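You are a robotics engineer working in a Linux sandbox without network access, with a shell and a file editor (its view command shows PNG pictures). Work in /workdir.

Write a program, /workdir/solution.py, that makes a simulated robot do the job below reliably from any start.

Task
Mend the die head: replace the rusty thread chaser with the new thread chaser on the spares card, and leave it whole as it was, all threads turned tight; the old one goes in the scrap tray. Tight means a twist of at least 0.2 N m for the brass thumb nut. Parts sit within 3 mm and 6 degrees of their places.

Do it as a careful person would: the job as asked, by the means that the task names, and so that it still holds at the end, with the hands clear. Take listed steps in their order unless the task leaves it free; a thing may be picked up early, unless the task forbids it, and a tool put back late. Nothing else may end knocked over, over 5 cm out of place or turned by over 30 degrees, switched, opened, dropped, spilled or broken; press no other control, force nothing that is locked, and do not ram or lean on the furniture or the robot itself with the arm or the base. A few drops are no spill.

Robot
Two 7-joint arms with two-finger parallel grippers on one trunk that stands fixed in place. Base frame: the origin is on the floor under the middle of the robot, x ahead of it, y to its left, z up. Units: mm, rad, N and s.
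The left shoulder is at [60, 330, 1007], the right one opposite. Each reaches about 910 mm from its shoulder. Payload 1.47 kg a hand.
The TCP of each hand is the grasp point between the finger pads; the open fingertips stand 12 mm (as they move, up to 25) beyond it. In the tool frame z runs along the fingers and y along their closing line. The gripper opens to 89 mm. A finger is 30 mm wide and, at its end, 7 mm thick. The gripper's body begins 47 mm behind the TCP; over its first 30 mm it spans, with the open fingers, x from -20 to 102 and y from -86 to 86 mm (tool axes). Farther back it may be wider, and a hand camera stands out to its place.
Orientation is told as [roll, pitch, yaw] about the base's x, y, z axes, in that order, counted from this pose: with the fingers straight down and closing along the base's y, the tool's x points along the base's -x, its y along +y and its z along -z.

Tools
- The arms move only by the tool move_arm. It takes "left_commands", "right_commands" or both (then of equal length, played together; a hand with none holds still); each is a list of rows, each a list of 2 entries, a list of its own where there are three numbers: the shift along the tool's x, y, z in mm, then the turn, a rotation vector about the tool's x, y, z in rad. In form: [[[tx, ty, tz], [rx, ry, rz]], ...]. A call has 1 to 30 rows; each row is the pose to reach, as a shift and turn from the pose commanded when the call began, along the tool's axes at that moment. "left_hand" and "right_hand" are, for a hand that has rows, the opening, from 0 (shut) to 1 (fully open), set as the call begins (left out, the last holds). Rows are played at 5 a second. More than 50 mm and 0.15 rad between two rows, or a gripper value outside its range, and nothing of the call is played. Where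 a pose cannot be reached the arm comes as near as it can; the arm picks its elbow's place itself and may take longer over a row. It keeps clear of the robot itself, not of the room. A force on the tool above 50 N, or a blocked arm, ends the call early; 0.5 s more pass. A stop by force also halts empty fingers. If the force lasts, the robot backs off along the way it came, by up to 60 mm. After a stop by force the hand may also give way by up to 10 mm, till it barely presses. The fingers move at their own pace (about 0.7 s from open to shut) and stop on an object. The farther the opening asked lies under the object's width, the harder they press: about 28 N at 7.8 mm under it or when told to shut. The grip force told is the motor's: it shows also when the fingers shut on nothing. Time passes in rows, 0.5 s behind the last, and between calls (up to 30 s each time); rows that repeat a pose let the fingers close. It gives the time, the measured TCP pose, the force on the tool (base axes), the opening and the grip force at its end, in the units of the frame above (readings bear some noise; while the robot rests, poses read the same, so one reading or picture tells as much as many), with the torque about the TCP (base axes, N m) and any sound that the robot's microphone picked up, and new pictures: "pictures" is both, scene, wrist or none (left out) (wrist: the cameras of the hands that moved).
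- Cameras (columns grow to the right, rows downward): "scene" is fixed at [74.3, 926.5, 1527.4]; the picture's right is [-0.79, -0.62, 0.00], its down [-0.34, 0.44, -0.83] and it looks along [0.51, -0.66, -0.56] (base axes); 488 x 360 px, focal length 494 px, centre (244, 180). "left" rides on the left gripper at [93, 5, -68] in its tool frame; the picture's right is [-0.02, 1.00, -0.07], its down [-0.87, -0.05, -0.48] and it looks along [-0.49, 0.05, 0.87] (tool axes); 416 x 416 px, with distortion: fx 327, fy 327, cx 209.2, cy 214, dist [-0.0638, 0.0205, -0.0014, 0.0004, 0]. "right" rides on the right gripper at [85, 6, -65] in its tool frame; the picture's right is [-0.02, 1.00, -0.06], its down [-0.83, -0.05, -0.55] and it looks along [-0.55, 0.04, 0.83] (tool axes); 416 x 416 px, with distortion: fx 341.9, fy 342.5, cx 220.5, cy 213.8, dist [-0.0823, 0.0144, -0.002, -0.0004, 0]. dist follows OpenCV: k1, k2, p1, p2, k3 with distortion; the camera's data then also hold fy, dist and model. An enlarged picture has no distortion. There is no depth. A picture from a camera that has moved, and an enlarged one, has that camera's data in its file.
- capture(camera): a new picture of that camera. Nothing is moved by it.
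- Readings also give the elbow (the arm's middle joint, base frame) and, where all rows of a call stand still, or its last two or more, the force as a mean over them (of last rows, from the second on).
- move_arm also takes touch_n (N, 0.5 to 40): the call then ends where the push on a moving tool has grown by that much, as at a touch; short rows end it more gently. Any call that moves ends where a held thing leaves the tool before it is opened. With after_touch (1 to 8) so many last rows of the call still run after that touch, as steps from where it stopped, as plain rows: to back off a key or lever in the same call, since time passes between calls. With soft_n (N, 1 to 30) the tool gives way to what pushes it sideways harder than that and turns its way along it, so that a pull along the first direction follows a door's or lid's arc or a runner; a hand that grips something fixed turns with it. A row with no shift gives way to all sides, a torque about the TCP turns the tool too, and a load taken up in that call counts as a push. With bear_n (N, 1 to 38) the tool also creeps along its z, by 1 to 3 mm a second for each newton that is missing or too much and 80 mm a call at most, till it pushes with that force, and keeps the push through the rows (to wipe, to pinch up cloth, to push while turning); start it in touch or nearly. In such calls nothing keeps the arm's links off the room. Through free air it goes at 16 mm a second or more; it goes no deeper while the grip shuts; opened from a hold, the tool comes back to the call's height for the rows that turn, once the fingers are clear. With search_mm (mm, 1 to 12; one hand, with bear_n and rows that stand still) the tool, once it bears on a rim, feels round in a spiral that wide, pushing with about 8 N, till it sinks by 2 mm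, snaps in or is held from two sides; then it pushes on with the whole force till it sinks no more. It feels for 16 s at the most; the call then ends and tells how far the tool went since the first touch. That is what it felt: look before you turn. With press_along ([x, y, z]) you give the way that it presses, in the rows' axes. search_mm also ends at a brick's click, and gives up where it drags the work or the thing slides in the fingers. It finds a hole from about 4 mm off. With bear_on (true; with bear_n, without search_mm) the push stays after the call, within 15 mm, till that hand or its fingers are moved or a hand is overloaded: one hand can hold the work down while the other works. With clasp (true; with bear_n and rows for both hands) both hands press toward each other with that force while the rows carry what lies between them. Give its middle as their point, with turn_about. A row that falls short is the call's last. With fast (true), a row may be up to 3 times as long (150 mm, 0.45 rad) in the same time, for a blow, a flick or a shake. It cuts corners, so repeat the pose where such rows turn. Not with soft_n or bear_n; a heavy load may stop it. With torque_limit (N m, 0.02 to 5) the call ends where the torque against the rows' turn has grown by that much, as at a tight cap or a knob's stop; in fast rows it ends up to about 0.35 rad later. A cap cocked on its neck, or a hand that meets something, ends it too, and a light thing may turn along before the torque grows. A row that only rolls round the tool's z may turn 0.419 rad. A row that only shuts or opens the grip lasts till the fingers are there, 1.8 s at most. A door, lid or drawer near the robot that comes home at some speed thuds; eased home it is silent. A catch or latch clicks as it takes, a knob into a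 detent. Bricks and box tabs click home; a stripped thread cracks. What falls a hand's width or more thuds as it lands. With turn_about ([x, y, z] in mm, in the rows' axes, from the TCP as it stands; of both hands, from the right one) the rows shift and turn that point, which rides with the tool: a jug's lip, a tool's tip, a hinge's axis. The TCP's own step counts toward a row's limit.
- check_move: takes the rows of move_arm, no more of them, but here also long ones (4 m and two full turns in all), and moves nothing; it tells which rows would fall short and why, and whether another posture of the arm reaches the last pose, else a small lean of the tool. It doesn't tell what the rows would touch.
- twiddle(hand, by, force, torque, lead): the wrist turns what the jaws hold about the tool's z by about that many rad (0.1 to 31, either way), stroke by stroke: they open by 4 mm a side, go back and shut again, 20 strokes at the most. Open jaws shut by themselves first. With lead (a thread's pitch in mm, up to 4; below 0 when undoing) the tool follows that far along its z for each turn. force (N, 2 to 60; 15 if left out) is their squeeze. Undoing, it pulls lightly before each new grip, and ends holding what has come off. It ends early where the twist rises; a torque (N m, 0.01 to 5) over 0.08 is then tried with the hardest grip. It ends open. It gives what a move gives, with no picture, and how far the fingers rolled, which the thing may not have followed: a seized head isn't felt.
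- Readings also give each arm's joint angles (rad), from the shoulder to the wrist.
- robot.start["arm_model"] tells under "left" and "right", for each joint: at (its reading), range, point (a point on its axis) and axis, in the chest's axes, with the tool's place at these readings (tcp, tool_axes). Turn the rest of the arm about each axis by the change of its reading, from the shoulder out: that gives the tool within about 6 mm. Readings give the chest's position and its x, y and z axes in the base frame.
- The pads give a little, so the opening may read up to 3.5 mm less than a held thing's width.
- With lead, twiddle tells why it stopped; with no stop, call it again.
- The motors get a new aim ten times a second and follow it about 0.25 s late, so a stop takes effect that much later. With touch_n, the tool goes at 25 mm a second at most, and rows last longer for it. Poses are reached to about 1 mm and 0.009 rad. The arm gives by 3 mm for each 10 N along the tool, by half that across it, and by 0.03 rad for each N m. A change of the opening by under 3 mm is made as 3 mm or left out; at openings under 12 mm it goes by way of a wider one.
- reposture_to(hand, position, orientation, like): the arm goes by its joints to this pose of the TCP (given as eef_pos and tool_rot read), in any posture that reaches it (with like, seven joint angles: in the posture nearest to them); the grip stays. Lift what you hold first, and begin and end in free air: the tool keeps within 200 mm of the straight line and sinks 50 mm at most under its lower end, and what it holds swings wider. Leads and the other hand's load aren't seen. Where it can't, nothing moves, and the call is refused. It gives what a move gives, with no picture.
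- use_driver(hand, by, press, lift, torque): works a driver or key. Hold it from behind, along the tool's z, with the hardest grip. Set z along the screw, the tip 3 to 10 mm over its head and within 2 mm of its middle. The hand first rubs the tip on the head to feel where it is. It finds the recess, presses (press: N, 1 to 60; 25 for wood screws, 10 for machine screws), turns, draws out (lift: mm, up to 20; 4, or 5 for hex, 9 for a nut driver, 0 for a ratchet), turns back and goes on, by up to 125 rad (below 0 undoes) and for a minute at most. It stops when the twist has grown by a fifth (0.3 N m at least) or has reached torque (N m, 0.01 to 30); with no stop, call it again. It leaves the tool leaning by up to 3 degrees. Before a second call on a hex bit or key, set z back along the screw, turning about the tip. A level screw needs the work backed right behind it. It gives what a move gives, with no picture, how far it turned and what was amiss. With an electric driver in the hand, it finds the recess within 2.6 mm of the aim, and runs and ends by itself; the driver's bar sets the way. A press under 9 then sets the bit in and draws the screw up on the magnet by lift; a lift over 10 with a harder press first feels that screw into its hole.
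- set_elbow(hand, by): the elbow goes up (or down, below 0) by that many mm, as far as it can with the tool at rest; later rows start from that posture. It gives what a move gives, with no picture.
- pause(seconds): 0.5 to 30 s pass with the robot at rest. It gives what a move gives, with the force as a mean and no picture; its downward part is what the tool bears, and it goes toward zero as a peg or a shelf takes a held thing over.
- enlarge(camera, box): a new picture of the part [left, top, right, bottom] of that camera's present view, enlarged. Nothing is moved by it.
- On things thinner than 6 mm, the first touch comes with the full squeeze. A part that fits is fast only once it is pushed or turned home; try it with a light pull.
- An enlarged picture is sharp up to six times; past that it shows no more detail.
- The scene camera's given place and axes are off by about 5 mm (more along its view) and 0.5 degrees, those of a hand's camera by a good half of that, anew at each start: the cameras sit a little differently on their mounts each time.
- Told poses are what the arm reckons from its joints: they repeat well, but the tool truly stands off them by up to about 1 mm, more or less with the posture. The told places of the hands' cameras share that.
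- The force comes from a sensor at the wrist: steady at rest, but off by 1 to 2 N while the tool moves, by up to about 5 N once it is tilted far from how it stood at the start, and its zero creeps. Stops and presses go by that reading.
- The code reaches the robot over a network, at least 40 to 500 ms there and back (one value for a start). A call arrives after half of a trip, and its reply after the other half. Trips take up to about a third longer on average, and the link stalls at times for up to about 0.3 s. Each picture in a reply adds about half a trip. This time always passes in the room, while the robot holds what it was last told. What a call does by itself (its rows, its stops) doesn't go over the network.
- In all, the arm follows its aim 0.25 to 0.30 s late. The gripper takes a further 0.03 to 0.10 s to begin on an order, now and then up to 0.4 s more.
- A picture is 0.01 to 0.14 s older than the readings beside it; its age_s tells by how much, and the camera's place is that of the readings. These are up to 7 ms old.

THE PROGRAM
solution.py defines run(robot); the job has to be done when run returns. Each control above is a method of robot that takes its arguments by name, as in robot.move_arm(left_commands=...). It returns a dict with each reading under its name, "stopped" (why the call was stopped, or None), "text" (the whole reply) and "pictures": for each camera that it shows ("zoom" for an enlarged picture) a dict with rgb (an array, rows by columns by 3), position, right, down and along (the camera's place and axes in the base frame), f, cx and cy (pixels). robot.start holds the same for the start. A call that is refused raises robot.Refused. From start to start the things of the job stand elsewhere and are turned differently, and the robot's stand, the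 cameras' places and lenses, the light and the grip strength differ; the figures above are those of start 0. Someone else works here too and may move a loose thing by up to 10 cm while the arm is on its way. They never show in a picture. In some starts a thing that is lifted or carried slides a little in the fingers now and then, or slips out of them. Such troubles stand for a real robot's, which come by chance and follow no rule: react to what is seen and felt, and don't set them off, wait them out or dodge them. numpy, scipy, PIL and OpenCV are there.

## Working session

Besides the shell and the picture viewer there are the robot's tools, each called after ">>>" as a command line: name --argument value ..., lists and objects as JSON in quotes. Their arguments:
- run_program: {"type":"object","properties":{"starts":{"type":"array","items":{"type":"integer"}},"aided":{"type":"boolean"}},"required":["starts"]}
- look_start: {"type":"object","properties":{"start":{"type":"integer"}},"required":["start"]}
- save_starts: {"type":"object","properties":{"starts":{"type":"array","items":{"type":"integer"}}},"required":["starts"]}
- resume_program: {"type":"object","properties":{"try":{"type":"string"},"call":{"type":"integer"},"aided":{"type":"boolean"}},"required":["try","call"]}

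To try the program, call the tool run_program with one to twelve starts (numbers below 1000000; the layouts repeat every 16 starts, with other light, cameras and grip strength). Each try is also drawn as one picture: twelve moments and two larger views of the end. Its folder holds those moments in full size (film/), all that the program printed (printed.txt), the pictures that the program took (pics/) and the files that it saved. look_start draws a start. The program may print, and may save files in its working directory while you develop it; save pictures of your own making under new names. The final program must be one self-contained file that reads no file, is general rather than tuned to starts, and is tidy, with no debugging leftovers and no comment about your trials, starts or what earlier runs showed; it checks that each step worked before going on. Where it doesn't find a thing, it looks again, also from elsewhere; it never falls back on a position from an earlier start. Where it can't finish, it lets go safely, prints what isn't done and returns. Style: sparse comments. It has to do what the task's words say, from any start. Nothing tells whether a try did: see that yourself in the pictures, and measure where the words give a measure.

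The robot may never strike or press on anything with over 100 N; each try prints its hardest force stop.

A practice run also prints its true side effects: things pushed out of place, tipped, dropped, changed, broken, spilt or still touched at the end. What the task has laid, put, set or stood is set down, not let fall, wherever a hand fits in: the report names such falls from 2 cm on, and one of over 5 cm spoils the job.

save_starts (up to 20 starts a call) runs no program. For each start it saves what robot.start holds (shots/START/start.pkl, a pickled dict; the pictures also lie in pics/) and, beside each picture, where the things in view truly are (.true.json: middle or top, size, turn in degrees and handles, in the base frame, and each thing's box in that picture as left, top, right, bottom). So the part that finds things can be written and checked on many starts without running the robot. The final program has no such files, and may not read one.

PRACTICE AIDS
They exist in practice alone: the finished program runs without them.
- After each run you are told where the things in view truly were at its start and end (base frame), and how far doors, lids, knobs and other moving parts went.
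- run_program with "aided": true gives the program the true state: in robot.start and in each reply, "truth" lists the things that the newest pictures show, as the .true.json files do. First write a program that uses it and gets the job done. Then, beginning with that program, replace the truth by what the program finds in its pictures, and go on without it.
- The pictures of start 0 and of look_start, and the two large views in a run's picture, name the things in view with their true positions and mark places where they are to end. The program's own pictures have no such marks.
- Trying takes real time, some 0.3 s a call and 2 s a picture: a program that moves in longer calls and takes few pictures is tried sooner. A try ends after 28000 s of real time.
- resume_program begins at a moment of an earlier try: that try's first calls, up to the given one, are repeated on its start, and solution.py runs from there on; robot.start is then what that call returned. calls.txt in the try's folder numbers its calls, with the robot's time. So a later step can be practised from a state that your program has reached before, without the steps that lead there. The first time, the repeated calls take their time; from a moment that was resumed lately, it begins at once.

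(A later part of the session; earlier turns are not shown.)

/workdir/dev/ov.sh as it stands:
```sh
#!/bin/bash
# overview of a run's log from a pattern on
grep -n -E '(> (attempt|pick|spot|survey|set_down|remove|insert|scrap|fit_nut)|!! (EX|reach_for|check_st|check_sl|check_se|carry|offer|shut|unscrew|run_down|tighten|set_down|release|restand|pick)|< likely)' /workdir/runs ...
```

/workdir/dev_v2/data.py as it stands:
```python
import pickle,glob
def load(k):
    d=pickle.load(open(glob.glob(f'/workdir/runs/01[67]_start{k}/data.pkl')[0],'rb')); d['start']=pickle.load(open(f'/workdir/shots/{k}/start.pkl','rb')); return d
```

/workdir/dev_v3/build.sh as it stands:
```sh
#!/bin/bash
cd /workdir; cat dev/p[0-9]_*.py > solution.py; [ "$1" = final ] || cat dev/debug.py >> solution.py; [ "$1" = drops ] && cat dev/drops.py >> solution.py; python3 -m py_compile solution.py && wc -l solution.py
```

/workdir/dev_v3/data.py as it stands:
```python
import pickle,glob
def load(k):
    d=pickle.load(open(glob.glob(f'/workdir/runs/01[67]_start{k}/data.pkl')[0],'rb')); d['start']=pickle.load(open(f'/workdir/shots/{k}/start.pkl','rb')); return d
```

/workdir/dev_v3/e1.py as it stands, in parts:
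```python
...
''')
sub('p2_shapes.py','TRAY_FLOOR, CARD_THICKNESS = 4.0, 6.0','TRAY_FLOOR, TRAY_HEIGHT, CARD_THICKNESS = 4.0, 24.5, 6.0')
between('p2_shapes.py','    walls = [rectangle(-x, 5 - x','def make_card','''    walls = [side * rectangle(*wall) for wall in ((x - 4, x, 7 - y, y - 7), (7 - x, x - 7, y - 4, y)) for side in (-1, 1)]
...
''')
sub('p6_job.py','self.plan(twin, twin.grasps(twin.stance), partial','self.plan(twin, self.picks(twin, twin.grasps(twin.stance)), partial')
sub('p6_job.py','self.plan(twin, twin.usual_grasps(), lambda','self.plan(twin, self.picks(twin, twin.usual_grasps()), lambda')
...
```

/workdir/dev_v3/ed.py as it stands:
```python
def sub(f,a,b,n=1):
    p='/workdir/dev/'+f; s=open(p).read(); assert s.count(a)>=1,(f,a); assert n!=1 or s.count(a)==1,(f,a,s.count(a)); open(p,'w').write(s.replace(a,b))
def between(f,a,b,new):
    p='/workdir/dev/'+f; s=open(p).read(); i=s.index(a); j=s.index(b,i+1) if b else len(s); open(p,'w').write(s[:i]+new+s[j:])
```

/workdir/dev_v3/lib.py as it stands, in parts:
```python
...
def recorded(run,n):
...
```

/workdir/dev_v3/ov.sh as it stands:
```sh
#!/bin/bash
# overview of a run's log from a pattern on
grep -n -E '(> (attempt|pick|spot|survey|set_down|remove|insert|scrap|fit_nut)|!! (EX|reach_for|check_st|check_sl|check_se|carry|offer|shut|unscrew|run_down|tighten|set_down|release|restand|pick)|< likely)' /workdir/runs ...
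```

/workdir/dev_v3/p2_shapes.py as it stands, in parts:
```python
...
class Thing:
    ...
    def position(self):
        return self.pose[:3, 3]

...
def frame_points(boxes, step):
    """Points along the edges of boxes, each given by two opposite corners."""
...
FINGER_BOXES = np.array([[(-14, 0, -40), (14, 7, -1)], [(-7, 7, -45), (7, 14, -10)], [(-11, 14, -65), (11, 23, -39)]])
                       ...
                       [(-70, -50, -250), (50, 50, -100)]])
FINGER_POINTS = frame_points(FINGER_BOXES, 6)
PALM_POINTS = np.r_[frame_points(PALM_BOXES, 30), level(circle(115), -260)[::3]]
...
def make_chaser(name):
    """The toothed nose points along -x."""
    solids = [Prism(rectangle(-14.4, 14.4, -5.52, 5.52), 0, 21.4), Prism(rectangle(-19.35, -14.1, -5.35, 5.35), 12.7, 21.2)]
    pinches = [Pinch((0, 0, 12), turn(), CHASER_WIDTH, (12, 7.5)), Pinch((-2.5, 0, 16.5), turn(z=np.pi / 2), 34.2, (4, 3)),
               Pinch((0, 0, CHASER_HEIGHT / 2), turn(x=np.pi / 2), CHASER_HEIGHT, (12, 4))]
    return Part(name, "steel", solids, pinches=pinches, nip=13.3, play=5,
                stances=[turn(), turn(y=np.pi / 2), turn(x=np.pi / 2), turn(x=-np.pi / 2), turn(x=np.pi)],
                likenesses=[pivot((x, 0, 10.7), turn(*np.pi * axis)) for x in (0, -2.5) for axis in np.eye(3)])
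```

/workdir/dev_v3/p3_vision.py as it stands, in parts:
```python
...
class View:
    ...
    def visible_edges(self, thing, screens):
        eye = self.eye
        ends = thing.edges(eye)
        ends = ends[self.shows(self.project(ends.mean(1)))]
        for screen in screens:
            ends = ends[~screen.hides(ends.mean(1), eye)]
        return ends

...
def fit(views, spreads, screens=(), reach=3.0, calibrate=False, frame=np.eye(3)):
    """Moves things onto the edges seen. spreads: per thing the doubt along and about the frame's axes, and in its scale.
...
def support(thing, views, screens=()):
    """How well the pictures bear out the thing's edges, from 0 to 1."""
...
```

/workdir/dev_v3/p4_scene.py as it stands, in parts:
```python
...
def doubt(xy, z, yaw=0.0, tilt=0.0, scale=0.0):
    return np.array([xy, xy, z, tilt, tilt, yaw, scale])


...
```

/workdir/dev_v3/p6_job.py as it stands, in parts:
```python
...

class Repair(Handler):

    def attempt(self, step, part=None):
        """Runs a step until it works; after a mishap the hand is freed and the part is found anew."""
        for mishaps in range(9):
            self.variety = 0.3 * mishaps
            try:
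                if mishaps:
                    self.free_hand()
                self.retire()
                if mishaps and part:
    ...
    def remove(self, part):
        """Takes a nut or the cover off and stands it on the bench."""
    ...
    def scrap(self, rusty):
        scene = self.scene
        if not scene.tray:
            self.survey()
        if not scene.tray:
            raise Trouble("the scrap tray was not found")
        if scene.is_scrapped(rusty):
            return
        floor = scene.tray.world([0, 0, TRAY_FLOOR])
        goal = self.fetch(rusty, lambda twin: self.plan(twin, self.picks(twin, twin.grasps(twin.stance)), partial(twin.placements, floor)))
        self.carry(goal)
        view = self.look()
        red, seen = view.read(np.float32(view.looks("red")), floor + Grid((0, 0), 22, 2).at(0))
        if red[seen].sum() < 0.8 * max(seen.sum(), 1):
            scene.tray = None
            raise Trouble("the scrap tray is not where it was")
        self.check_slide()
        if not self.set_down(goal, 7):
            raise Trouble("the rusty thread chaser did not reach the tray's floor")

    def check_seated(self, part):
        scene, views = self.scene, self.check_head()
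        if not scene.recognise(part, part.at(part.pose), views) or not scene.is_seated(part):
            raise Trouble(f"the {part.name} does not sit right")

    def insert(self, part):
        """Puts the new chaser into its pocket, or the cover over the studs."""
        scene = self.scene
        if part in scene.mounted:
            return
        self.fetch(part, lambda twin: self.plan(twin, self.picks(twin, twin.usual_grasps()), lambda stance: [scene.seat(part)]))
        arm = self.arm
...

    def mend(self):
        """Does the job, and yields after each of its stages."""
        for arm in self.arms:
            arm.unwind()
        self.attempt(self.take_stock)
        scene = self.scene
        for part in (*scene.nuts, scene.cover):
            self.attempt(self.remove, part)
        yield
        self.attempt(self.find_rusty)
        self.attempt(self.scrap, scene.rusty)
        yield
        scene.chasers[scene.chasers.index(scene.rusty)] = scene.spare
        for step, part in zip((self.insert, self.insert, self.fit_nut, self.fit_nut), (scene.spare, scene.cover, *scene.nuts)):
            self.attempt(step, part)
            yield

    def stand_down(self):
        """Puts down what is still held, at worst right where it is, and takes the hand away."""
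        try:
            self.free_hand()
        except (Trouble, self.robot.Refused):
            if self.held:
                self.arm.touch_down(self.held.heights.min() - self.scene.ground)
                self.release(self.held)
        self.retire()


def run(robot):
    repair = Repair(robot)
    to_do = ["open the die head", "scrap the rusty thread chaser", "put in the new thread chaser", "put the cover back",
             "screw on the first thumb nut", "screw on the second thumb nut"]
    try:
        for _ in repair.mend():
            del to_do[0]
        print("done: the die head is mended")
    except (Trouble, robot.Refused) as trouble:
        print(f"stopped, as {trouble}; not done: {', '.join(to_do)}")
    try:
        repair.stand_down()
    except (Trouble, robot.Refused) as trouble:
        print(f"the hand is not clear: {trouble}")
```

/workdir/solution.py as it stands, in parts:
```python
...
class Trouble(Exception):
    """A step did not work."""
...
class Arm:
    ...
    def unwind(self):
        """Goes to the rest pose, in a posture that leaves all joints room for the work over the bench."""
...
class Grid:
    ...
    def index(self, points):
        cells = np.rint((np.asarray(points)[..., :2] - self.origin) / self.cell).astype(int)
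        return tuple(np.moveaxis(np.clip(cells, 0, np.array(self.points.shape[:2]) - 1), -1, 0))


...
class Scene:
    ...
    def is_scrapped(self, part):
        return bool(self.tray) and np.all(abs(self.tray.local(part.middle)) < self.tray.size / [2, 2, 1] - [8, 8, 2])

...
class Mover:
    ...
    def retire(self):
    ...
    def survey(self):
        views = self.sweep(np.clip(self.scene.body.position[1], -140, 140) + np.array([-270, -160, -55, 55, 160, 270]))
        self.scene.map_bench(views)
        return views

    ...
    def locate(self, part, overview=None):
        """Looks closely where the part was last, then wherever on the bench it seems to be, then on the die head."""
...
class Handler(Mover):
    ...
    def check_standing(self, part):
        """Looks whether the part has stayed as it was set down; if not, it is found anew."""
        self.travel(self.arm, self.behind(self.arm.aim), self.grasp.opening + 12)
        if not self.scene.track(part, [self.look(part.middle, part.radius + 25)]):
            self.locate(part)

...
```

View /workdir/pics/m.png

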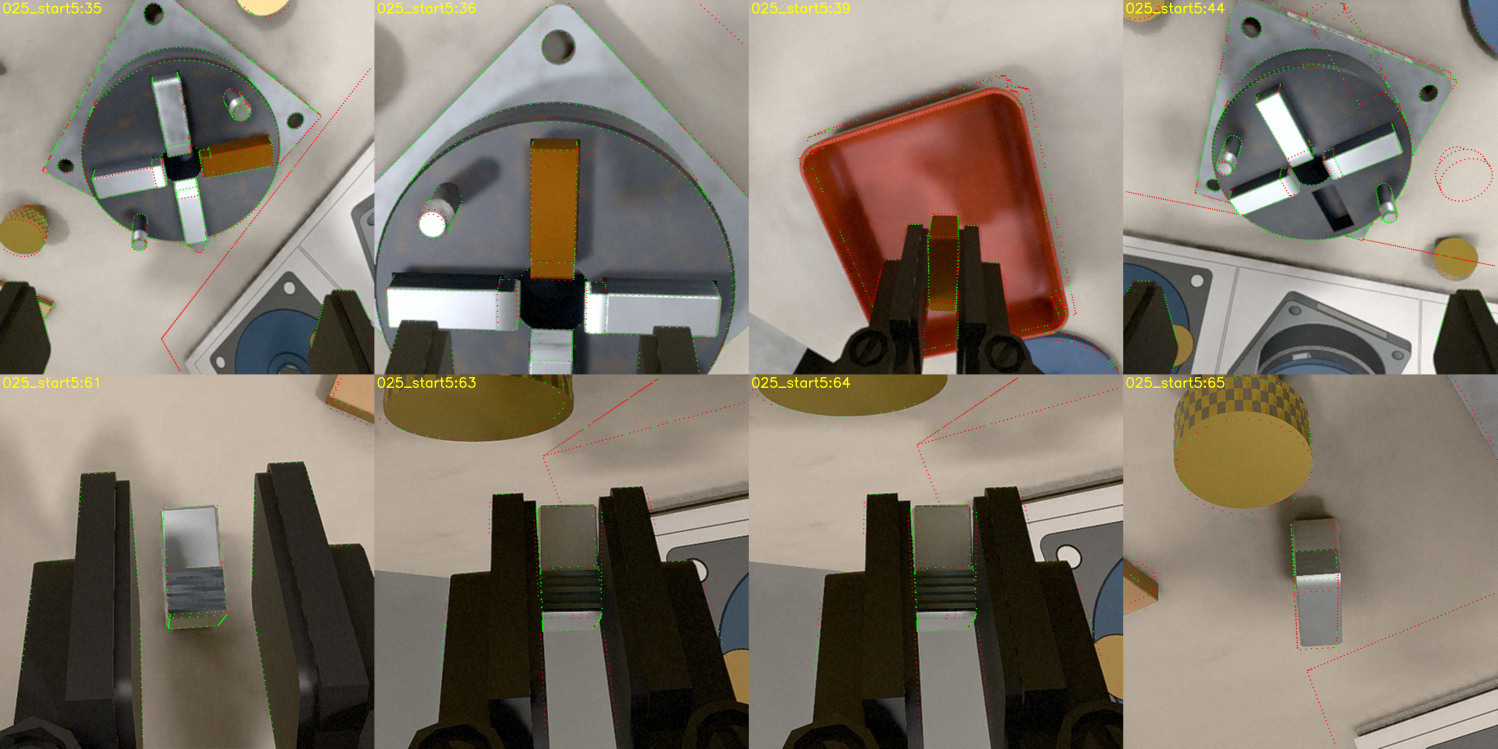

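```bash
cd /workdir/dev && ./ov.sh 025_start12 140 | sed -n '/rusty/,$p' | head -14; ./ov.sh 025_start12 140 | grep -n -B3 -A6 "is not where"; ./ov.sh 025_start11 140 | sed -n '/rusty/,$p' | head -12
```

```text
820: > attempt  rusty ch@[654.9 51.7 754.3 y101.1 t0.0]
823: > scrap rusty ch@[654.9 51.7 754.3 y101.1 t0.0]
825: > pick rusty ch@[654.9 51.7 754.3 y101.1 t0.0] (left,G[0.0 0.0 37.5 y-0.0 t180.0]w11.0h6.0,[608.8 178.6 735.8 y11.1 t0.0])
847: !! EXERCISE rusty ch [-52. 152.  30.]
849: !! carry ('the rusty ch slipped out of the fingers')
871: > spot rusty ch@[608.9 177.8 760.0 y11.4 t0.5] [606.53 177.31 770.13] (0.00,1.10,2.20)
900: > scrap rusty ch@[609.4 179.1 740.4 y9.6 t90.0]
902: > attempt  new ch@[631.9 -86.0 731.2 y-53.8 t0.0]
905: > insert new ch@[631.9 -86.0 731.2 y-53.8 t0.0]
907: > pick new ch@[631.9 -86.0 731.2 y-53.8 t0.0] (right,G[0.0 0.0 37.5 y180.0 t180.0]w11.0h6.0,[655.2 52.1 754.5 y101.2 t0.0])
987: > attempt  cover@[711.4 255.0 729.9 y-15.2 t0.0]
990: > insert cover@[711.4 255.0 729.9 y-15.2 t0.0]
992: > pick cover@[711.4 255.0 729.9 y-15.2 t0.0] (left,G[0.0 0.0 31.6 y30.0 t180.0]w37.1h6.0,[660.2 25.5 774.7 y56.1 t0.0])
1014: !! EXERCISE cover [ 3. 14. 70.]
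61-1234: > attempt  nut@[710.2 121.9 730.8 y-90.5 t0.0]
62-1237: > fit_nut nut@[710.2 121.9 730.8 y-90.5 t0.0]
63-1241: > pick nut@[710.2 121.9 730.8 y-90.5 t0.0] (left,G[0.0 0.0 38.9 y120.0 t180.0]w25.7h6.0,[681.0 56.6 780.7 y-60.5 t0.0])
64:1247: !! reach_for ('the nut is not where it was')
65:1248: !! pick ('the nut is not where it was')
66-1270: > spot nut@[710.2 121.9 730.8 y-90.5 t0.0] [710.16 121.92 741.99] (0.00,1.10,2.20)
67-1308: > fit_nut nut@[767.2 172.0 753.0 y-1.0 t180.0]
68-1317: > pick nut@[767.2 172.0 753.0 y-1.0 t180.0] (left,G[12.7 -0.0 -12.5 y-0.0 t27.0]w14.8h3.1,[714.2 135.2 743.2 y152.4 t90.0])
69-1341: > set_down [714.2 135.2 743.2 y152.4 t90.0]
70-1354: > spot nut@[714.7 135.9 743.3 y152.4 t90.0] [714.53 124.68 743.25] (0.00,1.10,2.20)
71-1388: > pick nut@[710.3 134.8 743.5 y178.2 t90.0] (left,G[-17.8 1.0 17.7 y113.3 t90.0]w25.7h6.0,[709.1 135.1 737.3 y-53.3 t67.6])
360: > attempt  rusty ch@[703.2 1.9 758.3 y-30.4 t0.0]
363: > scrap rusty ch@[703.2 1.9 758.3 y-30.4 t0.0]
365: > pick rusty ch@[703.2 1.9 758.3 y-30.4 t0.0] (left,G[-0.7 0.0 38.9 y-0.0 t173.1]w11.2h6.0,[629.1 231.3 735.7 y29.6 t0.0])
385: !! EXERCISE rusty ch [-22. 125.  35.]
387: !! carry ('the rusty ch slipped out of the fingers')
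409: > spot rusty ch@[657.7 141.3 769.3 y6.4 t1.0] [655.42 140.98 779.62] (0.00,1.10,2.20)
449: > scrap rusty ch@[667.8 146.4 739.6 y31.1 t90.0]
451: > pick rusty ch@[667.8 146.4 739.6 y31.1 t90.0] (left,G[-2.4 -20.5 15.9 y90.0 t90.0]w33.0h5.6,[619.4 222.7 741.1 y-58.9 t90.0])
476: > set_down [619.4 222.7 741.1 y-58.9 t90.0] 7
484: > attempt  new ch@[593.3 -48.6 734.1 y-64.0 t0.0]
488: > insert new ch@[593.3 -48.6 734.1 y-64.0 t0.0]
490: > pick new ch@[593.3 -48.6 734.1 y-64.0 t0.0] (left,G[-0.7 0.0 38.9 y180.0 t173.1]w11.2h6.0,[703.0 2.0 758.5 y-29.9 t0.0])
```

```bash
cd /workdir/dev && export OMP_NUM_THREADS=1 && cat > t_c.py <<'E'
from lib import *
run=sys.argv[1]
n=12
while True:
    try: v=recorded(run,n)
    except IndexError: break
    t=v.scene.tray
    if len(v.visible_edges(t,[t]))>80:
        a=t.position.copy()
        for r in (15,6,3): fit([v],{t:doubt(20,0.1,0.2)},reach=r)
        print(n,(t.position-a)[:2].round(),round(support(t,[v]),2),end=' | ')
    n+=1
E
python3 t_c.py 025_start12; echo;  grep -n -E "look [0-9]+|> (attempt|pick|drag|set_down)|EXERC" ../runs/025_start12/log.txt | sed -E 's/ +/ /g; s/@.*//' | tr '\n' ';' | sed -E 's/[0-9]+: look//g' | cut -c700-3000
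```

```text
12 [ 2. -1.] 0.62 | 18 [-2.  2.] 0.23 | 20 [-1. -2.] 0.56 | 21 [9. 8.] 0.45 | 22 [0. 2.] 0.7 | 23 [3. 1.] 0.57 | 26 [1. 0.] 0.56 | 41 [-1. -2.] 0.58 | 60 [1. 3.] 0.92 | 64 [-7.  3.] 0.51 | 65 [-3.  5.] 0.63 | 66 [-2.  4.] 0.5 | 67 [-0.  5.] 0.67 | 68 [-0.  6.] 0.53 | 69 [-3.  4.] 0.49 | 70 [-5.  8.] 0.54 | 74 [-6.  6.] 0.6 | 75 [4. 5.] 0.86 | 76 [ 2. 16.] 0.83 | 77 [-9.  8.] 0.71 | 79 [-6.  7.] 0.58 | 80 [-7. 10.] 0.55 | 81 [-4. 10.] 0.55 | 82 [-5. 10.] 0.62 | 86 [-2.  9.] 0.49 | 88 [-7. 10.] 0.68 | 91 [-6.  7.] 0.58 | 96 [-0. -2.] 0.43 | 97 [39. 38.] 0.59 | 98 [1. 7.] 0.47 | 99 [ 3. -2.] 0.5 | 100 [-6. 11.] 0.62 | 101 [-4. 10.] 0.69 | 102 [-7.  7.] 0.69 | 105 [-7.  7.] 0.71 | 106 [-1.  0.] 0.51 | 107 [-1.  3.] 0.65 | 108 [0. 0.] 0.57 | 109 [ 1. -0.] 0.47 | 110 [-1. -2.] 0.52 | 111 [-2. -3.] 0.56 | 112 [-3.  1.] 0.61 | 114 [-3.  1.] 0.6 | 117 [-3.  1.] 0.59 | 120 [-3.  0.] 0.6 | 122 [-2.  5.] 0.85 | 123 [2. 4.] 0.53 | 134 [2. 4.] 0.53 | 148 [-3.  1.] 0.58 | 151 [-6. -3.] 0.49 | 152 [-1. -1.] 0.61 | 153 [1. 0.] 0.65 | 154 [0. 1.] 0.6 | 157 [-4. -0.] 0.76 | 171 [-8. -9.] 0.55 | 174 [-1. -1.] 0.56 | 175 [ 1. -2.] 0.38 | 176 [-3. -4.] 0.55 | 177 [ 6. -3.] 0.32 | 179 [-3.  3.] 0.54 | 209 [-3.  1.] 0.6 | 211 [-3.  1.] 0.62 | 
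648: > set_down [692.0 -78.0 730.4 y-69.6 t0.0]; 59;662: > attempt cover;670: > pick cover; 60; 61; 62;693: !! EXERCISE cover [19. 82. 69.]; 63; 64; 65; 66; 67;764: > pick cover; 68; 69; 70; 71;789: > set_down [712.0 256.0 730.1 y-15.7 t0.0]; 72;802: > attempt ; 73; 74;820: > attempt rusty thread chaser;825: > pick rusty thread chaser; 75; 76; 77;847: !! EXERCISE rusty thread chaser [-52. 152. 30.]; 78; 79; 80; 81; 82;902: > attempt new thread chaser;907: > pick new thread chaser; 83; 84; 85; 86; 87; 88; 89; 90; 91;987: > attempt cover;992: > pick cover; 92; 93; 94;1014: !! EXERCISE cover [ 3. 14. 70.]; 95; 96; 97; 98; 99; 100; 101; 102; 103; 104; 105; 106; 107; 108;1144: > pick cover; 109; 110; 111; 112; 113; 114; 115; 116; 117;1234: > attempt thumb nut;1241: > pick thumb nut; 118; 119; 120; 121; 122; 123; 124; 125; 126;1317: > pick thumb nut; 127; 128; 129; 130;1341: > set_down [714.2 135.2 743.2 y152.4 t90.0]; 131; 132; 133; 134;1388: > pick thumb nut; 135; 136; 137; 138;1415: > set_down [709.1 135.1 737.3 y-53.3 t67.6]; 139;1432: > pick thumb nut; 140; 141; 142; 143;1456: > set_down [714.0 126.0 730.4 y-80.0 t0.0]; 144;1470: > pick thumb nut; 145; 146; 147; 148; 149; 150; 151; 152; 153; 154; 155; 156; 157; 158; 159; 160;1590: > pick thumb nut; 161; 162; 163; 164;1613: > set_down [681.8 122.4 737.5 y19.0 t67.6]; 165;1630: > pick thumb nut; 166; 167; 168; 169;1654: > set_down [690.0 124.0 730.6 y-97.1 t0.0]; 170;1668: > pick thumb nut; 171; 172; 173; 174; 175; 176; 177; 178; 179;1829: > attempt thumb nut;1836: > pick thumb nut; 180; 181; 182;1860: !! EXERCISE thumb nut [ 13. -79. 47.]; 183; 184; 185; 186; 187; 188; 189; 190;1933: > pick thumb nut; 191; 192; 193; 194;1956: > set_down [630.8 -73.2 743.4 y-176.1 t90.0]; 195;1976: > pick thumb nut; 196; 197; 198; 199;2001: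 > set_down [625.5 -79.3 737.5 y-172.4 t67.6]; 200;2018: > pick thumb nut; 201; 202; 203; 204;2042: > set_down [626.0 -72.0 730.6 y-105.9 t0.0]; 205;2056: > pick thumb nut; 206; 207; 208; 209; 210; 211; 212; 213; 214;
```

```bash
cd /workdir/dev && export OMP_NUM_THREADS=1 && python3 - <<'E'
from ed import *
sub('p2_shapes.py','nip=13.3, play=5,','nip=13.3, play=3.8,')
sub('p2_shapes.py','frame_points(FINGER_BOXES, 6)','frame_points(FINGER_BOXES, 4)')
sub('p6_job.py','''            raise Trouble("the rusty thread chaser did not reach the tray's floor")
''','''            raise Trouble("the rusty thread chaser did not reach the tray's floor")
        self.check_standing(rusty)
        if not scene.is_scrapped(rusty):
            raise Trouble("the rusty thread chaser does not lie in the tray")

    def check_scrap(self, rusty):
        """Looks whether the old chaser still lies in the tray, and puts it back if not."""
        self.locate(rusty)
        if not self.scene.is_scrapped(rusty):
            self.survey()
            self.retire()
            self.scrap(rusty)
''')
between('p6_job.py','    def mend(self):','    def stand_down','''    def manages(self, step, part):
        """Attempts a step that the others can do without, and tells whether it worked."""
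        try:
            self.attempt(step, part)
        except Trouble as trouble:
            print(f"given up: {trouble}")
            self.stand_down()
            return False
        return True

    def mend(self):
        """Does the job, and yields each stage that is done."""
        for arm in self.arms:
            arm.unwind()
        self.attempt(self.take_stock)
        scene = self.scene
        for part in (*scene.nuts, scene.cover):
            self.attempt(self.remove, part)
        yield OPEN
        self.attempt(self.find_rusty)
        if not self.manages(self.scrap, scene.rusty) and scene.rusty in scene.mounted:
            raise Trouble("the rusty thread chaser is still in its pocket")
        scene.chasers[scene.chasers.index(scene.rusty)] = scene.spare
        for stage, part in ((RENEW, scene.spare), (CLOSE, scene.cover)):
            self.attempt(self.insert, part)
            yield stage
        if all([self.manages(self.fit_nut, nut) for nut in scene.nuts]):
            yield FASTEN
        if self.manages(self.check_scrap, scene.rusty):
            yield SCRAP

''')
between('p6_job.py','    to_do = ["open','    try:\n        repair.stand_down','''    to_do = [OPEN, SCRAP, RENEW, CLOSE, FASTEN]
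    try:
        for stage in repair.mend():
            to_do.remove(stage)
    except (Trouble, robot.Refused) as trouble:
        print(f"stopped: {trouble}")
    print(f"not done: {', '.join(to_do)}" if to_do else "done: the die head is mended")
''')
sub('p6_job.py','''class Repair(Handler):

''','''OPEN = "open the die head"
SCRAP = "put the rusty thread chaser in the scrap tray"
RENEW = "put in the new thread chaser"
CLOSE = "put the cover back"
FASTEN = "screw both thumb nuts tight"


class Repair(Handler):
    """The steps of the job."""

''')
E
./build.sh; python3 -m pyflakes ../solution.py 2>&1 | head; sed -n '/^def run(robot)/,/^$/p' p6_job.py; timeout 280 python3 t_plan.py 2 4 11 12
```

```text
1888 solution.py
python3.13: No module named pyflakes
def run(robot):
    repair = Repair(robot)
    to_do = [OPEN, SCRAP, RENEW, CLOSE, FASTEN]
    try:
        for stage in repair.mend():
            to_do.remove(stage)
    except (Trouble, robot.Refused) as trouble:
        print(f"stopped: {trouble}")
    print(f"not done: {', '.join(to_do)}" if to_do else "done: the die head is mended")
    try:
        repair.stand_down()
    except (Trouble, robot.Refused) as trouble:
        print(f"the hand is not clear: {trouble}")
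11 mb nut st 3 [627.  98.] gap 27 ['l w15 h3.1 t0.5>1.1 ->1.6', 'l w26 h6.0 t0.0>0.4 ->1.2', 'l w26 h6.0 t0.1>1.1 ->0.0'] 1s
11 chaser st 0 [587.  -4.] gap 26 [] 0s
11 mb nut st 1 [657. -74.] gap 3 ['r w26 h2.5 t0.1>0.1 ->1.2', 'r w26 h6.0 t0.1>1.1 ->0.0'] 1s
11 chaser st 4 [689.  93.] gap 2 ['l w11 h3.5 t0.0>0.0 ->3.1', 'l w11 h6.0 t0.6>0.9 ->1.6', 'r w11 h2.4 t0.9>0.6 ->0.0'] 1s
12 mb nut st 3 [760.  42.] gap 12 ['l w15 h2.5 t0.3>0.3 ->3.1', 'r w15 h3.1 t0.5>1.1 ->1.6', 'r w26 h6.0 t0.0>0.4 ->1.2', 'r w26 h6.0 t0.1>1.1 ->0.0'] 3s
12 chaser st 0 [580.  42.] gap 6 ['r w11 h6.0 t0.0>0.0 ->0.0'] 0s
12 mb nut st 0 [780.  82.] gap 1 [] 0s
12 chaser st 3 [710. -19.] gap 4 ['r w32 h2.6 t1.1>0.5 ->0.0'] 0s
```

>>> run_program --starts '[100,101,102,103,104,105,106,107]'

```text
start 100: the program ran to its end; ended at 1229 s after 643 calls; force stops 0; side effects: none; picture: runs/026_start100/film.png
truly, at the start (base frame, mm): die head body middle [624.0, -6.0, 773.0], turned -85.0 degrees; thread chaser middle [700.0, -160.0, 753.0], turned -109.0 degrees; thread chaser middle [604.0, 11.0, 779.0], turned 140.0 degrees; die head cover middle [624.0, -6.0, 798.0], turned -85.0 degrees; brass thumb nut middle [620.0, 33.0, 807.0], turned -85.0 degrees; brass thumb nut middle [627.0, -45.0, 807.0], turned -85.0 degrees; scrap tray top [677.0, 210.0, 747.0], turned 136.0 degrees; spares card middle [624.0, -125.0, 746.0], turned -101.0 degrees; scrap tray middle [677.0, 210.0, 755.0], turned 136.0 degrees
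truly, at the end (base frame, mm): die head body middle [624.0, -6.0, 773.0], turned -85.0 degrees; thread chaser middle [604.0, 10.0, 779.0], turned 140.0 degrees; die head cover middle [624.0, -6.0, 798.0], turned -85.0 degrees; brass thumb nut middle [620.0, 33.0, 807.0], turned 96.0 degrees; brass thumb nut middle [627.0, -45.0, 807.0], turned 131.0 degrees; rusty thread chaser middle [678.0, 209.0, 757.0], turned -160.0 degrees; scrap tray top [677.0, 210.0, 747.0], turned 136.0 degrees; scrap tray middle [677.0, 210.0, 755.0], turned 136.0 degrees; spares card middle [624.0, -125.0, 746.0], turned -101.0 degrees
mishap: the thumb nut slipped out of the fingers
mishap: the fingers met something beside the thumb nut
mishap: the new thread chaser does not sit right
mishap: the thumb nut is no longer under the hand
done: the die head is mended

start 101: the program ran to its end; ended at 1817 s after 811 calls; force stops 0; side effects: none; picture: runs/026_start101/film.png
truly, at the start (base frame, mm): die head body middle [686.0, -42.0, 774.0], turned -96.0 degrees; thread chaser middle [667.0, -58.0, 780.0], turned -141.0 degrees; thread chaser middle [574.0, -56.0, 756.0], turned 53.0 degrees; thread chaser middle [671.0, -23.0, 780.0], turned 129.0 degrees; die head cover middle [686.0, -42.0, 798.0], turned -96.0 degrees; brass thumb nut middle [690.0, -5.0, 809.0], turned 108.0 degrees; brass thumb nut middle [682.0, -79.0, 808.0], turned -114.0 degrees; scrap tray top [629.0, 161.0, 750.0], turned -124.0 degrees; scrap tray middle [629.0, 161.0, 758.0], turned -124.0 degrees; spares card middle [627.0, -214.0, 749.0], turned -98.0 degrees
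truly, at the end (base frame, mm): die head body middle [686.0, -42.0, 774.0], turned -96.0 degrees; thread chaser middle [705.0, -27.0, 780.0], turned 39.0 degrees; thread chaser middle [671.0, -23.0, 780.0], turned 129.0 degrees; die head cover middle [686.0, -42.0, 798.0], turned -96.0 degrees; brass thumb nut middle [690.0, -5.0, 807.0], turned -73.0 degrees; brass thumb nut middle [682.0, -79.0, 807.0], turned 48.0 degrees; rusty thread chaser middle [629.0, 160.0, 760.0], turned 128.0 degrees; scrap tray top [629.0, 161.0, 750.0], turned -124.0 degrees; spares card middle [627.0, -214.0, 749.0], turned -98.0 degrees; scrap tray middle [629.0, 161.0, 758.0], turned -124.0 degrees
mishap: the rusty thread chaser did not reach the tray's floor
mishap: the new thread chaser slipped out of the fingers
mishap: the new thread chaser is no longer under the hand
done: the die head is mended

start 102: the program ran to its end; ended at 947 s after 549 calls; force stops 0; side effects: none; picture: runs/026_start102/film.png
truly, at the start (base frame, mm): die head body middle [646.0, -127.0, 769.0], turned -68.0 degrees; thread chaser middle [635.0, -151.0, 775.0], turned -113.0 degrees; thread chaser middle [562.0, -1.0, 749.0], turned -99.0 degrees; thread chaser middle [622.0, -117.0, 775.0], turned 157.0 degrees; die head cover middle [645.0, -127.0, 794.0], turned -69.0 degrees; brass thumb nut middle [631.0, -91.0, 804.0], turned -83.0 degrees; brass thumb nut middle [660.0, -164.0, 804.0], turned -127.0 degrees; scrap tray top [686.0, 94.0, 742.0], turned -117.0 degrees; spares card middle [661.0, -309.0, 742.0], turned -53.0 degrees
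truly, at the end (base frame, mm): die head body middle [646.0, -127.0, 769.0], turned -69.0 degrees; thread chaser middle [635.0, -152.0, 775.0], turned -114.0 degrees; thread chaser middle [657.0, -103.0, 775.0], turned 66.0 degrees; thread chaser middle [622.0, -117.0, 775.0], turned 156.0 degrees; die head cover middle [646.0, -128.0, 794.0], turned -69.0 degrees; brass thumb nut middle [632.0, -91.0, 803.0], turned 52.0 degrees; brass thumb nut middle [660.0, -164.0, 803.0], turned 66.0 degrees; rusty thread chaser middle [690.0, 96.0, 753.0], turned 37.0 degrees; scrap tray top [686.0, 94.0, 742.0], turned -117.0 degrees; spares card middle [661.0, -309.0, 742.0], turned -53.0 degrees; scrap tray middle [686.0, 94.0, 750.0], turned -117.0 degrees
mishap: the cover slipped out of the fingers
done: the die head is mended

start 103: the program ran to its end; ended at 1232 s after 634 calls; force stops 0; side effects: none; picture: runs/026_start103/film.png
truly, at the start (base frame, mm): die head body middle [651.0, -39.0, 767.0], turned -78.0 degrees; thread chaser middle [693.0, -236.0, 748.0], turned -124.0 degrees; die head cover middle [651.0, -39.0, 793.0], turned -78.0 degrees; brass thumb nut middle [643.0, -1.0, 804.0], turned 178.0 degrees; brass thumb nut middle [660.0, -77.0, 802.0], turned 35.0 degrees; scrap tray top [613.0, 252.0, 741.0], turned -109.0 degrees; scrap tray middle [613.0, 252.0, 749.0], turned -109.0 degrees; spares card middle [673.0, -163.0, 740.0], turned -75.0 degrees
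truly, at the end (base frame, mm): die head body middle [651.0, -39.0, 767.0], turned -78.0 degrees; rusty thread chaser middle [614.0, 252.0, 752.0], turned 27.0 degrees; scrap tray top [613.0, 252.0, 741.0], turned -109.0 degrees; scrap tray middle [613.0, 252.0, 749.0], turned -109.0 degrees; spares card middle [673.0, -163.0, 740.0], turned -75.0 degrees
mishap: the new thread chaser is no longer under the hand
done: the die head is mended

start 104: the program ran to its end; ended at 955 s after 508 calls; force stops 0; side effects: none; picture: runs/026_start104/film.png
truly, at the start (base frame, mm): die head body middle [648.0, 70.0, 761.0], turned -105.0 degrees; thread chaser middle [626.0, 57.0, 766.0], turned -150.0 degrees; thread chaser middle [671.0, 83.0, 766.0], turned 30.0 degrees; thread chaser middle [674.0, 185.0, 741.0], turned 121.0 degrees; die head cover middle [648.0, 70.0, 786.0], turned -105.0 degrees; brass thumb nut middle [659.0, 107.0, 794.0], turned -105.0 degrees; brass thumb nut middle [638.0, 32.0, 794.0], turned -105.0 degrees; scrap tray top [603.0, 322.0, 734.0], turned -74.0 degrees; spares card middle [643.0, -91.0, 733.0], turned -95.0 degrees; scrap tray middle [603.0, 322.0, 743.0], turned -74.0 degrees
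truly, at the end (base frame, mm): die head body middle [648.0, 70.0, 761.0], turned -105.0 degrees; thread chaser middle [635.0, 92.0, 766.0], turned 120.0 degrees; die head cover middle [648.0, 70.0, 786.0], turned -106.0 degrees; brass thumb nut middle [658.0, 107.0, 794.0], turned -50.0 degrees; brass thumb nut middle [638.0, 32.0, 795.0], turned 38.0 degrees; rusty thread chaser middle [605.0, 323.0, 745.0], turned 30.0 degrees; scrap tray top [603.0, 322.0, 734.0], turned -74.0 degrees; scrap tray middle [603.0, 322.0, 743.0], turned -74.0 degrees; spares card middle [643.0, -91.0, 733.0], turned -95.0 degrees
done: the die head is mended

start 105: the program ran to its end; ended at 1290 s after 624 calls; force stops 0; side effects: none; picture: runs/026_start105/film.png
truly, at the start (base frame, mm): die head body middle [676.0, -2.0, 777.0], turned -160.0 degrees; thread chaser middle [676.0, -233.0, 757.0], turned -156.0 degrees; die head cover middle [676.0, -3.0, 802.0], turned -160.0 degrees; brass thumb nut middle [712.0, 11.0, 811.0], turned -160.0 degrees; brass thumb nut middle [639.0, -16.0, 812.0], turned 123.0 degrees; scrap tray top [672.0, 239.0, 751.0], turned 18.0 degrees; spares card middle [616.0, -165.0, 750.0], turned -69.0 degrees
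truly, at the end (base frame, mm): die head body middle [676.0, -2.0, 777.0], turned -160.0 degrees; die head cover middle [676.0, -2.0, 802.0], turned -160.0 degrees; brass thumb nut middle [712.0, 11.0, 811.0], turned -135.0 degrees; brass thumb nut middle [639.0, -16.0, 811.0], turned 34.0 degrees; rusty thread chaser middle [674.0, 241.0, 761.0], turned 35.0 degrees; scrap tray top [672.0, 239.0, 751.0], turned 18.0 degrees; spares card middle [616.0, -165.0, 750.0], turned -69.0 degrees; scrap tray middle [672.0, 239.0, 759.0], turned 18.0 degrees
mishap: the thumb nut is no longer under the hand
done: the die head is mended

start 106: the program ran to its end; ended at 1115 s after 615 calls; force stops 0; side effects: none; picture: runs/026_start106/film.png
truly, at the start (base frame, mm): die head body middle [640.0, -26.0, 767.0], turned -109.0 degrees; thread chaser middle [617.0, -37.0, 773.0], turned -154.0 degrees; thread chaser middle [726.0, 65.0, 748.0], turned -77.0 degrees; thread chaser middle [629.0, -3.0, 773.0], turned 116.0 degrees; die head cover middle [640.0, -26.0, 792.0], turned -109.0 degrees; brass thumb nut middle [653.0, 10.0, 802.0], turned -128.0 degrees; brass thumb nut middle [628.0, -62.0, 800.0], turned -109.0 degrees; scrap tray top [646.0, 174.0, 741.0], turned -58.0 degrees; spares card middle [622.0, -258.0, 741.0], turned -39.0 degrees; scrap tray middle [646.0, 174.0, 750.0], turned -58.0 degrees
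truly, at the end (base frame, mm): die head body middle [640.0, -26.0, 767.0], turned -109.0 degrees; thread chaser middle [663.0, -15.0, 773.0], turned 26.0 degrees; thread chaser middle [629.0, -4.0, 773.0], turned 116.0 degrees; die head cover middle [640.0, -25.0, 792.0], turned -109.0 degrees; brass thumb nut middle [653.0, 10.0, 800.0], turned -98.0 degrees; brass thumb nut middle [628.0, -62.0, 801.0], turned -169.0 degrees; rusty thread chaser middle [650.0, 176.0, 752.0], turned 26.0 degrees; scrap tray top [646.0, 174.0, 741.0], turned -58.0 degrees; spares card middle [622.0, -258.0, 741.0], turned -39.0 degrees; scrap tray middle [646.0, 174.0, 750.0], turned -58.0 degrees
mishap: the new thread chaser does not sit right
mishap: the thumb nut is no longer under the hand
done: the die head is mended

start 107: the program ran to its end; ended at 792 s after 485 calls; force stops 0; side effects: none; picture: runs/026_start107/film.png
truly, at the start (base frame, mm): die head body middle [679.0, 16.0, 763.0], turned -75.0 degrees; thread chaser middle [592.0, -46.0, 744.0], turned -64.0 degrees; die head cover middle [679.0, 16.0, 787.0], turned -75.0 degrees; brass thumb nut middle [670.0, 52.0, 797.0], turned 4.0 degrees; brass thumb nut middle [689.0, -21.0, 797.0], turned 33.0 degrees; scrap tray top [626.0, 230.0, 737.0], turned -103.0 degrees; scrap tray middle [626.0, 230.0, 745.0], turned -103.0 degrees
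truly, at the end (base frame, mm): die head body middle [680.0, 16.0, 763.0], turned -75.0 degrees; die head cover middle [680.0, 15.0, 787.0], turned -75.0 degrees; brass thumb nut middle [670.0, 52.0, 796.0], turned -32.0 degrees; brass thumb nut middle [689.0, -21.0, 796.0], turned 65.0 degrees; rusty thread chaser middle [626.0, 229.0, 748.0], turned 30.0 degrees; scrap tray top [626.0, 230.0, 737.0], turned -103.0 degrees; scrap tray middle [626.0, 230.0, 745.0], turned -103.0 degrees; spares card middle [692.0, -143.0, 736.0], turned -111.0 degrees
done: the die head is mended
```

View /workdir/runs/026_start103/film.png

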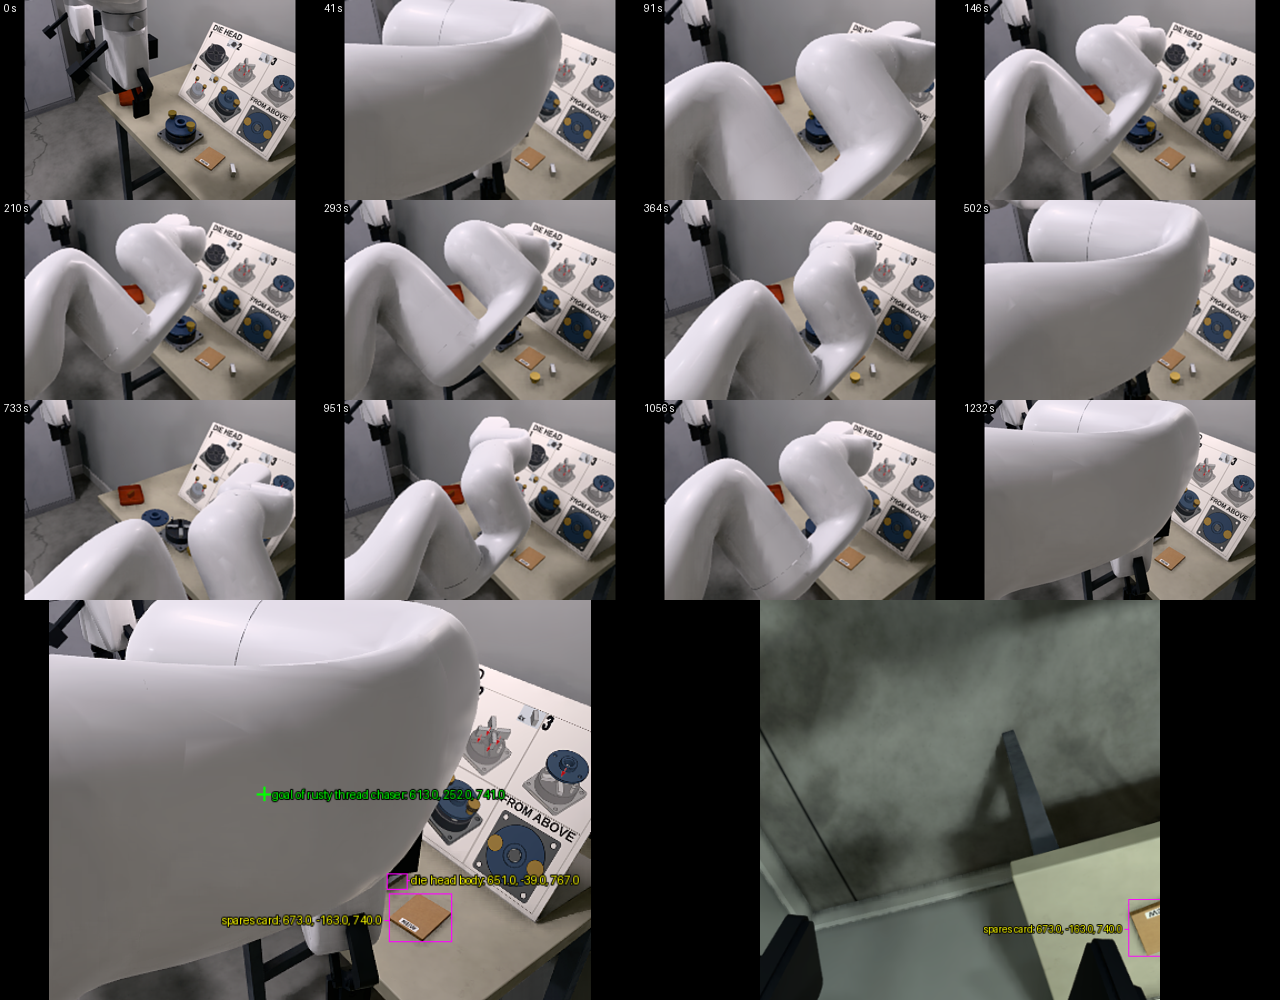

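```bash
cd /workdir/dev && for r in 100 106; do grep -n "check_seated Trouble" -B34 ../runs/026_start$r/log.txt | grep -E "touch_n|support new|recognise|release|!!|bear" | sed -E 's/ +/ /g; s/thread chaser/ch/g' | cut -c1-150; ./ov.sh 026_start$r 150| grep -A3 "does not sit"| head -5; echo; done; tail -12 ../runs/026_start103/log.txt | cut -c1-150
```

```text
677- 621 r 4 [606.3 -27.4 820.8 y-129.9 t179.9] e [ 0.3 -0.4 -0.1] F [-0.2 0. -0.6] M 0.0 w 11.6 j [-0.1 0.9 0.9] {'touch_n': 5} 
678- 622 r 3 [606.3 -27.4 820.5 y-129.4 t179.8] e [ 0.5 -0.6 -0.4] F [-0.3 0. -0.6] M 0.0 w 11.6 j [-0.1 0.9 0.9] {'touch_n': 5} 
679- 624 r 3 [605.5 -26.6 820.4 y-129.4 t179.8] e [-0.1 0. -0.8] F [-0.2 -0.3 -0.6] M 0.01 w 11.6 j [-0.1 0.9 0.9] {'touch_n': 5} 
680- 625 r 3 [606.1 -26.8 821.4 y-129.9 t179.6] e [ 0.2 0.1 -0. ] F [-0.3 -0.2 -0.7] M 0.0 w 11.6 j [-0.1 0.9 0.9] {'touch_n': 5} 
682- 627 r 20 [606.4 -26.6 815.7 y-129.9 t179.6] e [0. 0. 0.] F [-0.7 -0.3 0.4] M 0.0 w 11.6 j [-0.1 0.9 0.9] {'touch_n': 4} row 9 (right hand): the f
683- 630 r 14 [606.4 -26.6 815.7 y-129.9 t179.3] e [0. 0. 0.] F [-0.6 -0.1 0.8] M 0.01 w 11.6 j [-0.1 0.9 0.9] {'touch_n': 9} row 7 (right hand): the 
684- 634 r 5 [604.1 -28.3 804.6 y-129.6 t179.8] e [0. 0. 0.] F [ 0.1 -0.3 0.4] M 0.0 w 11.6 j [-0.1 0.9 0.9] {'bear_n': 8, 'search_mm': 2.5} row 5 (ri
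685- ["right joints allow a turn about the tool's z of: [3.84, -3.142]", 'the right tool went since the first touch: [-2.3, -2.4, -11.2]', 'stopped in
686- > release new ch@[605.5 -27.6 767.6 y-129.6 t0.0]
688- 636 r 4 [604.7 -27.9 821.4 y-129.6 t179.8] e [0.6 0.4 0.4] F [-0.4 -0.2 -0.1] M 0.0 w 14.8 j [-0.1 0.9 0.9] {'touch_n': 15} 
704- > recognise new ch@[605.0 -27.8 767.6 y-129.6 t0.0] new ch@[605.0 -27.8 767.6 y-129.6 t0.0] (v69,v70)
705- support new ch@[608.1 -30.4 766.8 y-129.6 t10.3] s0.997 (v69,v70) 0.80
706- support new ch@[606.8 -32.0 766.7 y49.0 t11.1] s0.997 (v69,v70) 0.72
707- support new ch@[612.0 -26.6 766.8 y50.8 t12.0] s0.997 (v69,v70) 0.77
708- < recognise True cpu 0.7
709: !! check_seated Trouble('the new ch does not sit right')
709: !! check_seated ('the new ch does not sit right')
730: > spot new ch@[608.2 -30.4 767.0 y-129.6 t10.3] [608.27 -27.31 777.52] (0.00,1.10,2.20)
758: > insert new ch@[604.8 -27.9 767.5 y-129.7 t0.0]
760: > attempt  cover@[594.8 123.0 743.0 y65.6 t0.0]

508- support new ch@[664.8 -13.0 782.5 y26.5 t0.0] s0.974 (v45) 0.94
509- support new ch@[665.5 -12.6 778.4 y26.5 t7.6] s0.974 (v45) 0.86
514- 533 l 4 [664.5 -13.2 816.4 y-153.6 t173.1] e [ 0. -0.1 0.1] F [-0.1 0.3 -0.5] M -0.01 w 11.6 j [0.2 1. 0.5] {'touch_n': 5} 
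516- 537 l 19 [664.8 -13.5 800.9 y-153.6 t173.2] e [0. 0. 0.] F [-0.1 0.1 0.4] M 0.0 w 11.6 j [0.2 1. 0.5] {'touch_n': 4} row 19 (left hand): the forc
517- > release new ch@[665.0 -12.9 761.7 y26.3 t0.0]
519- 540 l 4 [664.3 -13.6 816.3 y-153.6 t173.1] e [-0.5 -0.1 0.2] F [0. 0.9 0.1] M -0.03 w 14.4 j [0.2 1. 0.5] {'touch_n': 15} 
536- > recognise new ch@[664.7 -13.1 761.7 y26.2 t0.0] new ch@[664.7 -13.1 761.7 y26.2 t0.0] (v46,v47)
537- support new ch@[665.1 -13.3 761.8 y26.2 t0.7] s0.974 (v46,v47) 0.81
538- support new ch@[664.9 -13.0 761.9 y-153.6 t1.4] s0.974 (v46,v47) 0.71
539- support new ch@[660.9 -15.4 761.7 y-153.8 t2.2] s0.974 (v46,v47) 0.83
540- support new ch@[661.2 -15.4 761.7 y-153.5 t0.0] s0.974 (v46,v47) 0.78
541- < recognise True cpu 0.9
542: !! check_seated Trouble('the new ch does not sit right')
542: !! check_seated ('the new ch does not sit right')
563: > spot new ch@[661.3 -15.4 761.7 y-153.5 t0.0] [663.46 -14.33 772.12] (0.00,1.10,2.20)
592: > insert new ch@[665.5 -13.4 761.8 y26.2 t0.0]
594: > attempt  cover@[604.6 -146.5 737.8 y132.9 t0.0]

           < discover True cpu 11.9
         < spot True cpu 12.0
       < locate None cpu 12.0
     < check_scrap None cpu 12.0
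   < attempt None cpu 12.0
 < manages True cpu 12.0
 > stand_down
   > free_hand
     1227 l 3 [617.2 246.9 873.5 y117.7 t179.5] e [-0.1  1.3 -0.7] F [-0.4  0.   0.2] M -0.01 w 80.5 j [-0.8  0.8  1.2]   
   > retire
     1231 l 16 [408.4 339.0 999.5 y17.4 t179.6] e [-1.6 -1.  -0.5] F [-0.5  0.1  0.1] M 0.0 w 80.5 j [-1.7  1.1  2.2]   
 cpu 168.11724747
```

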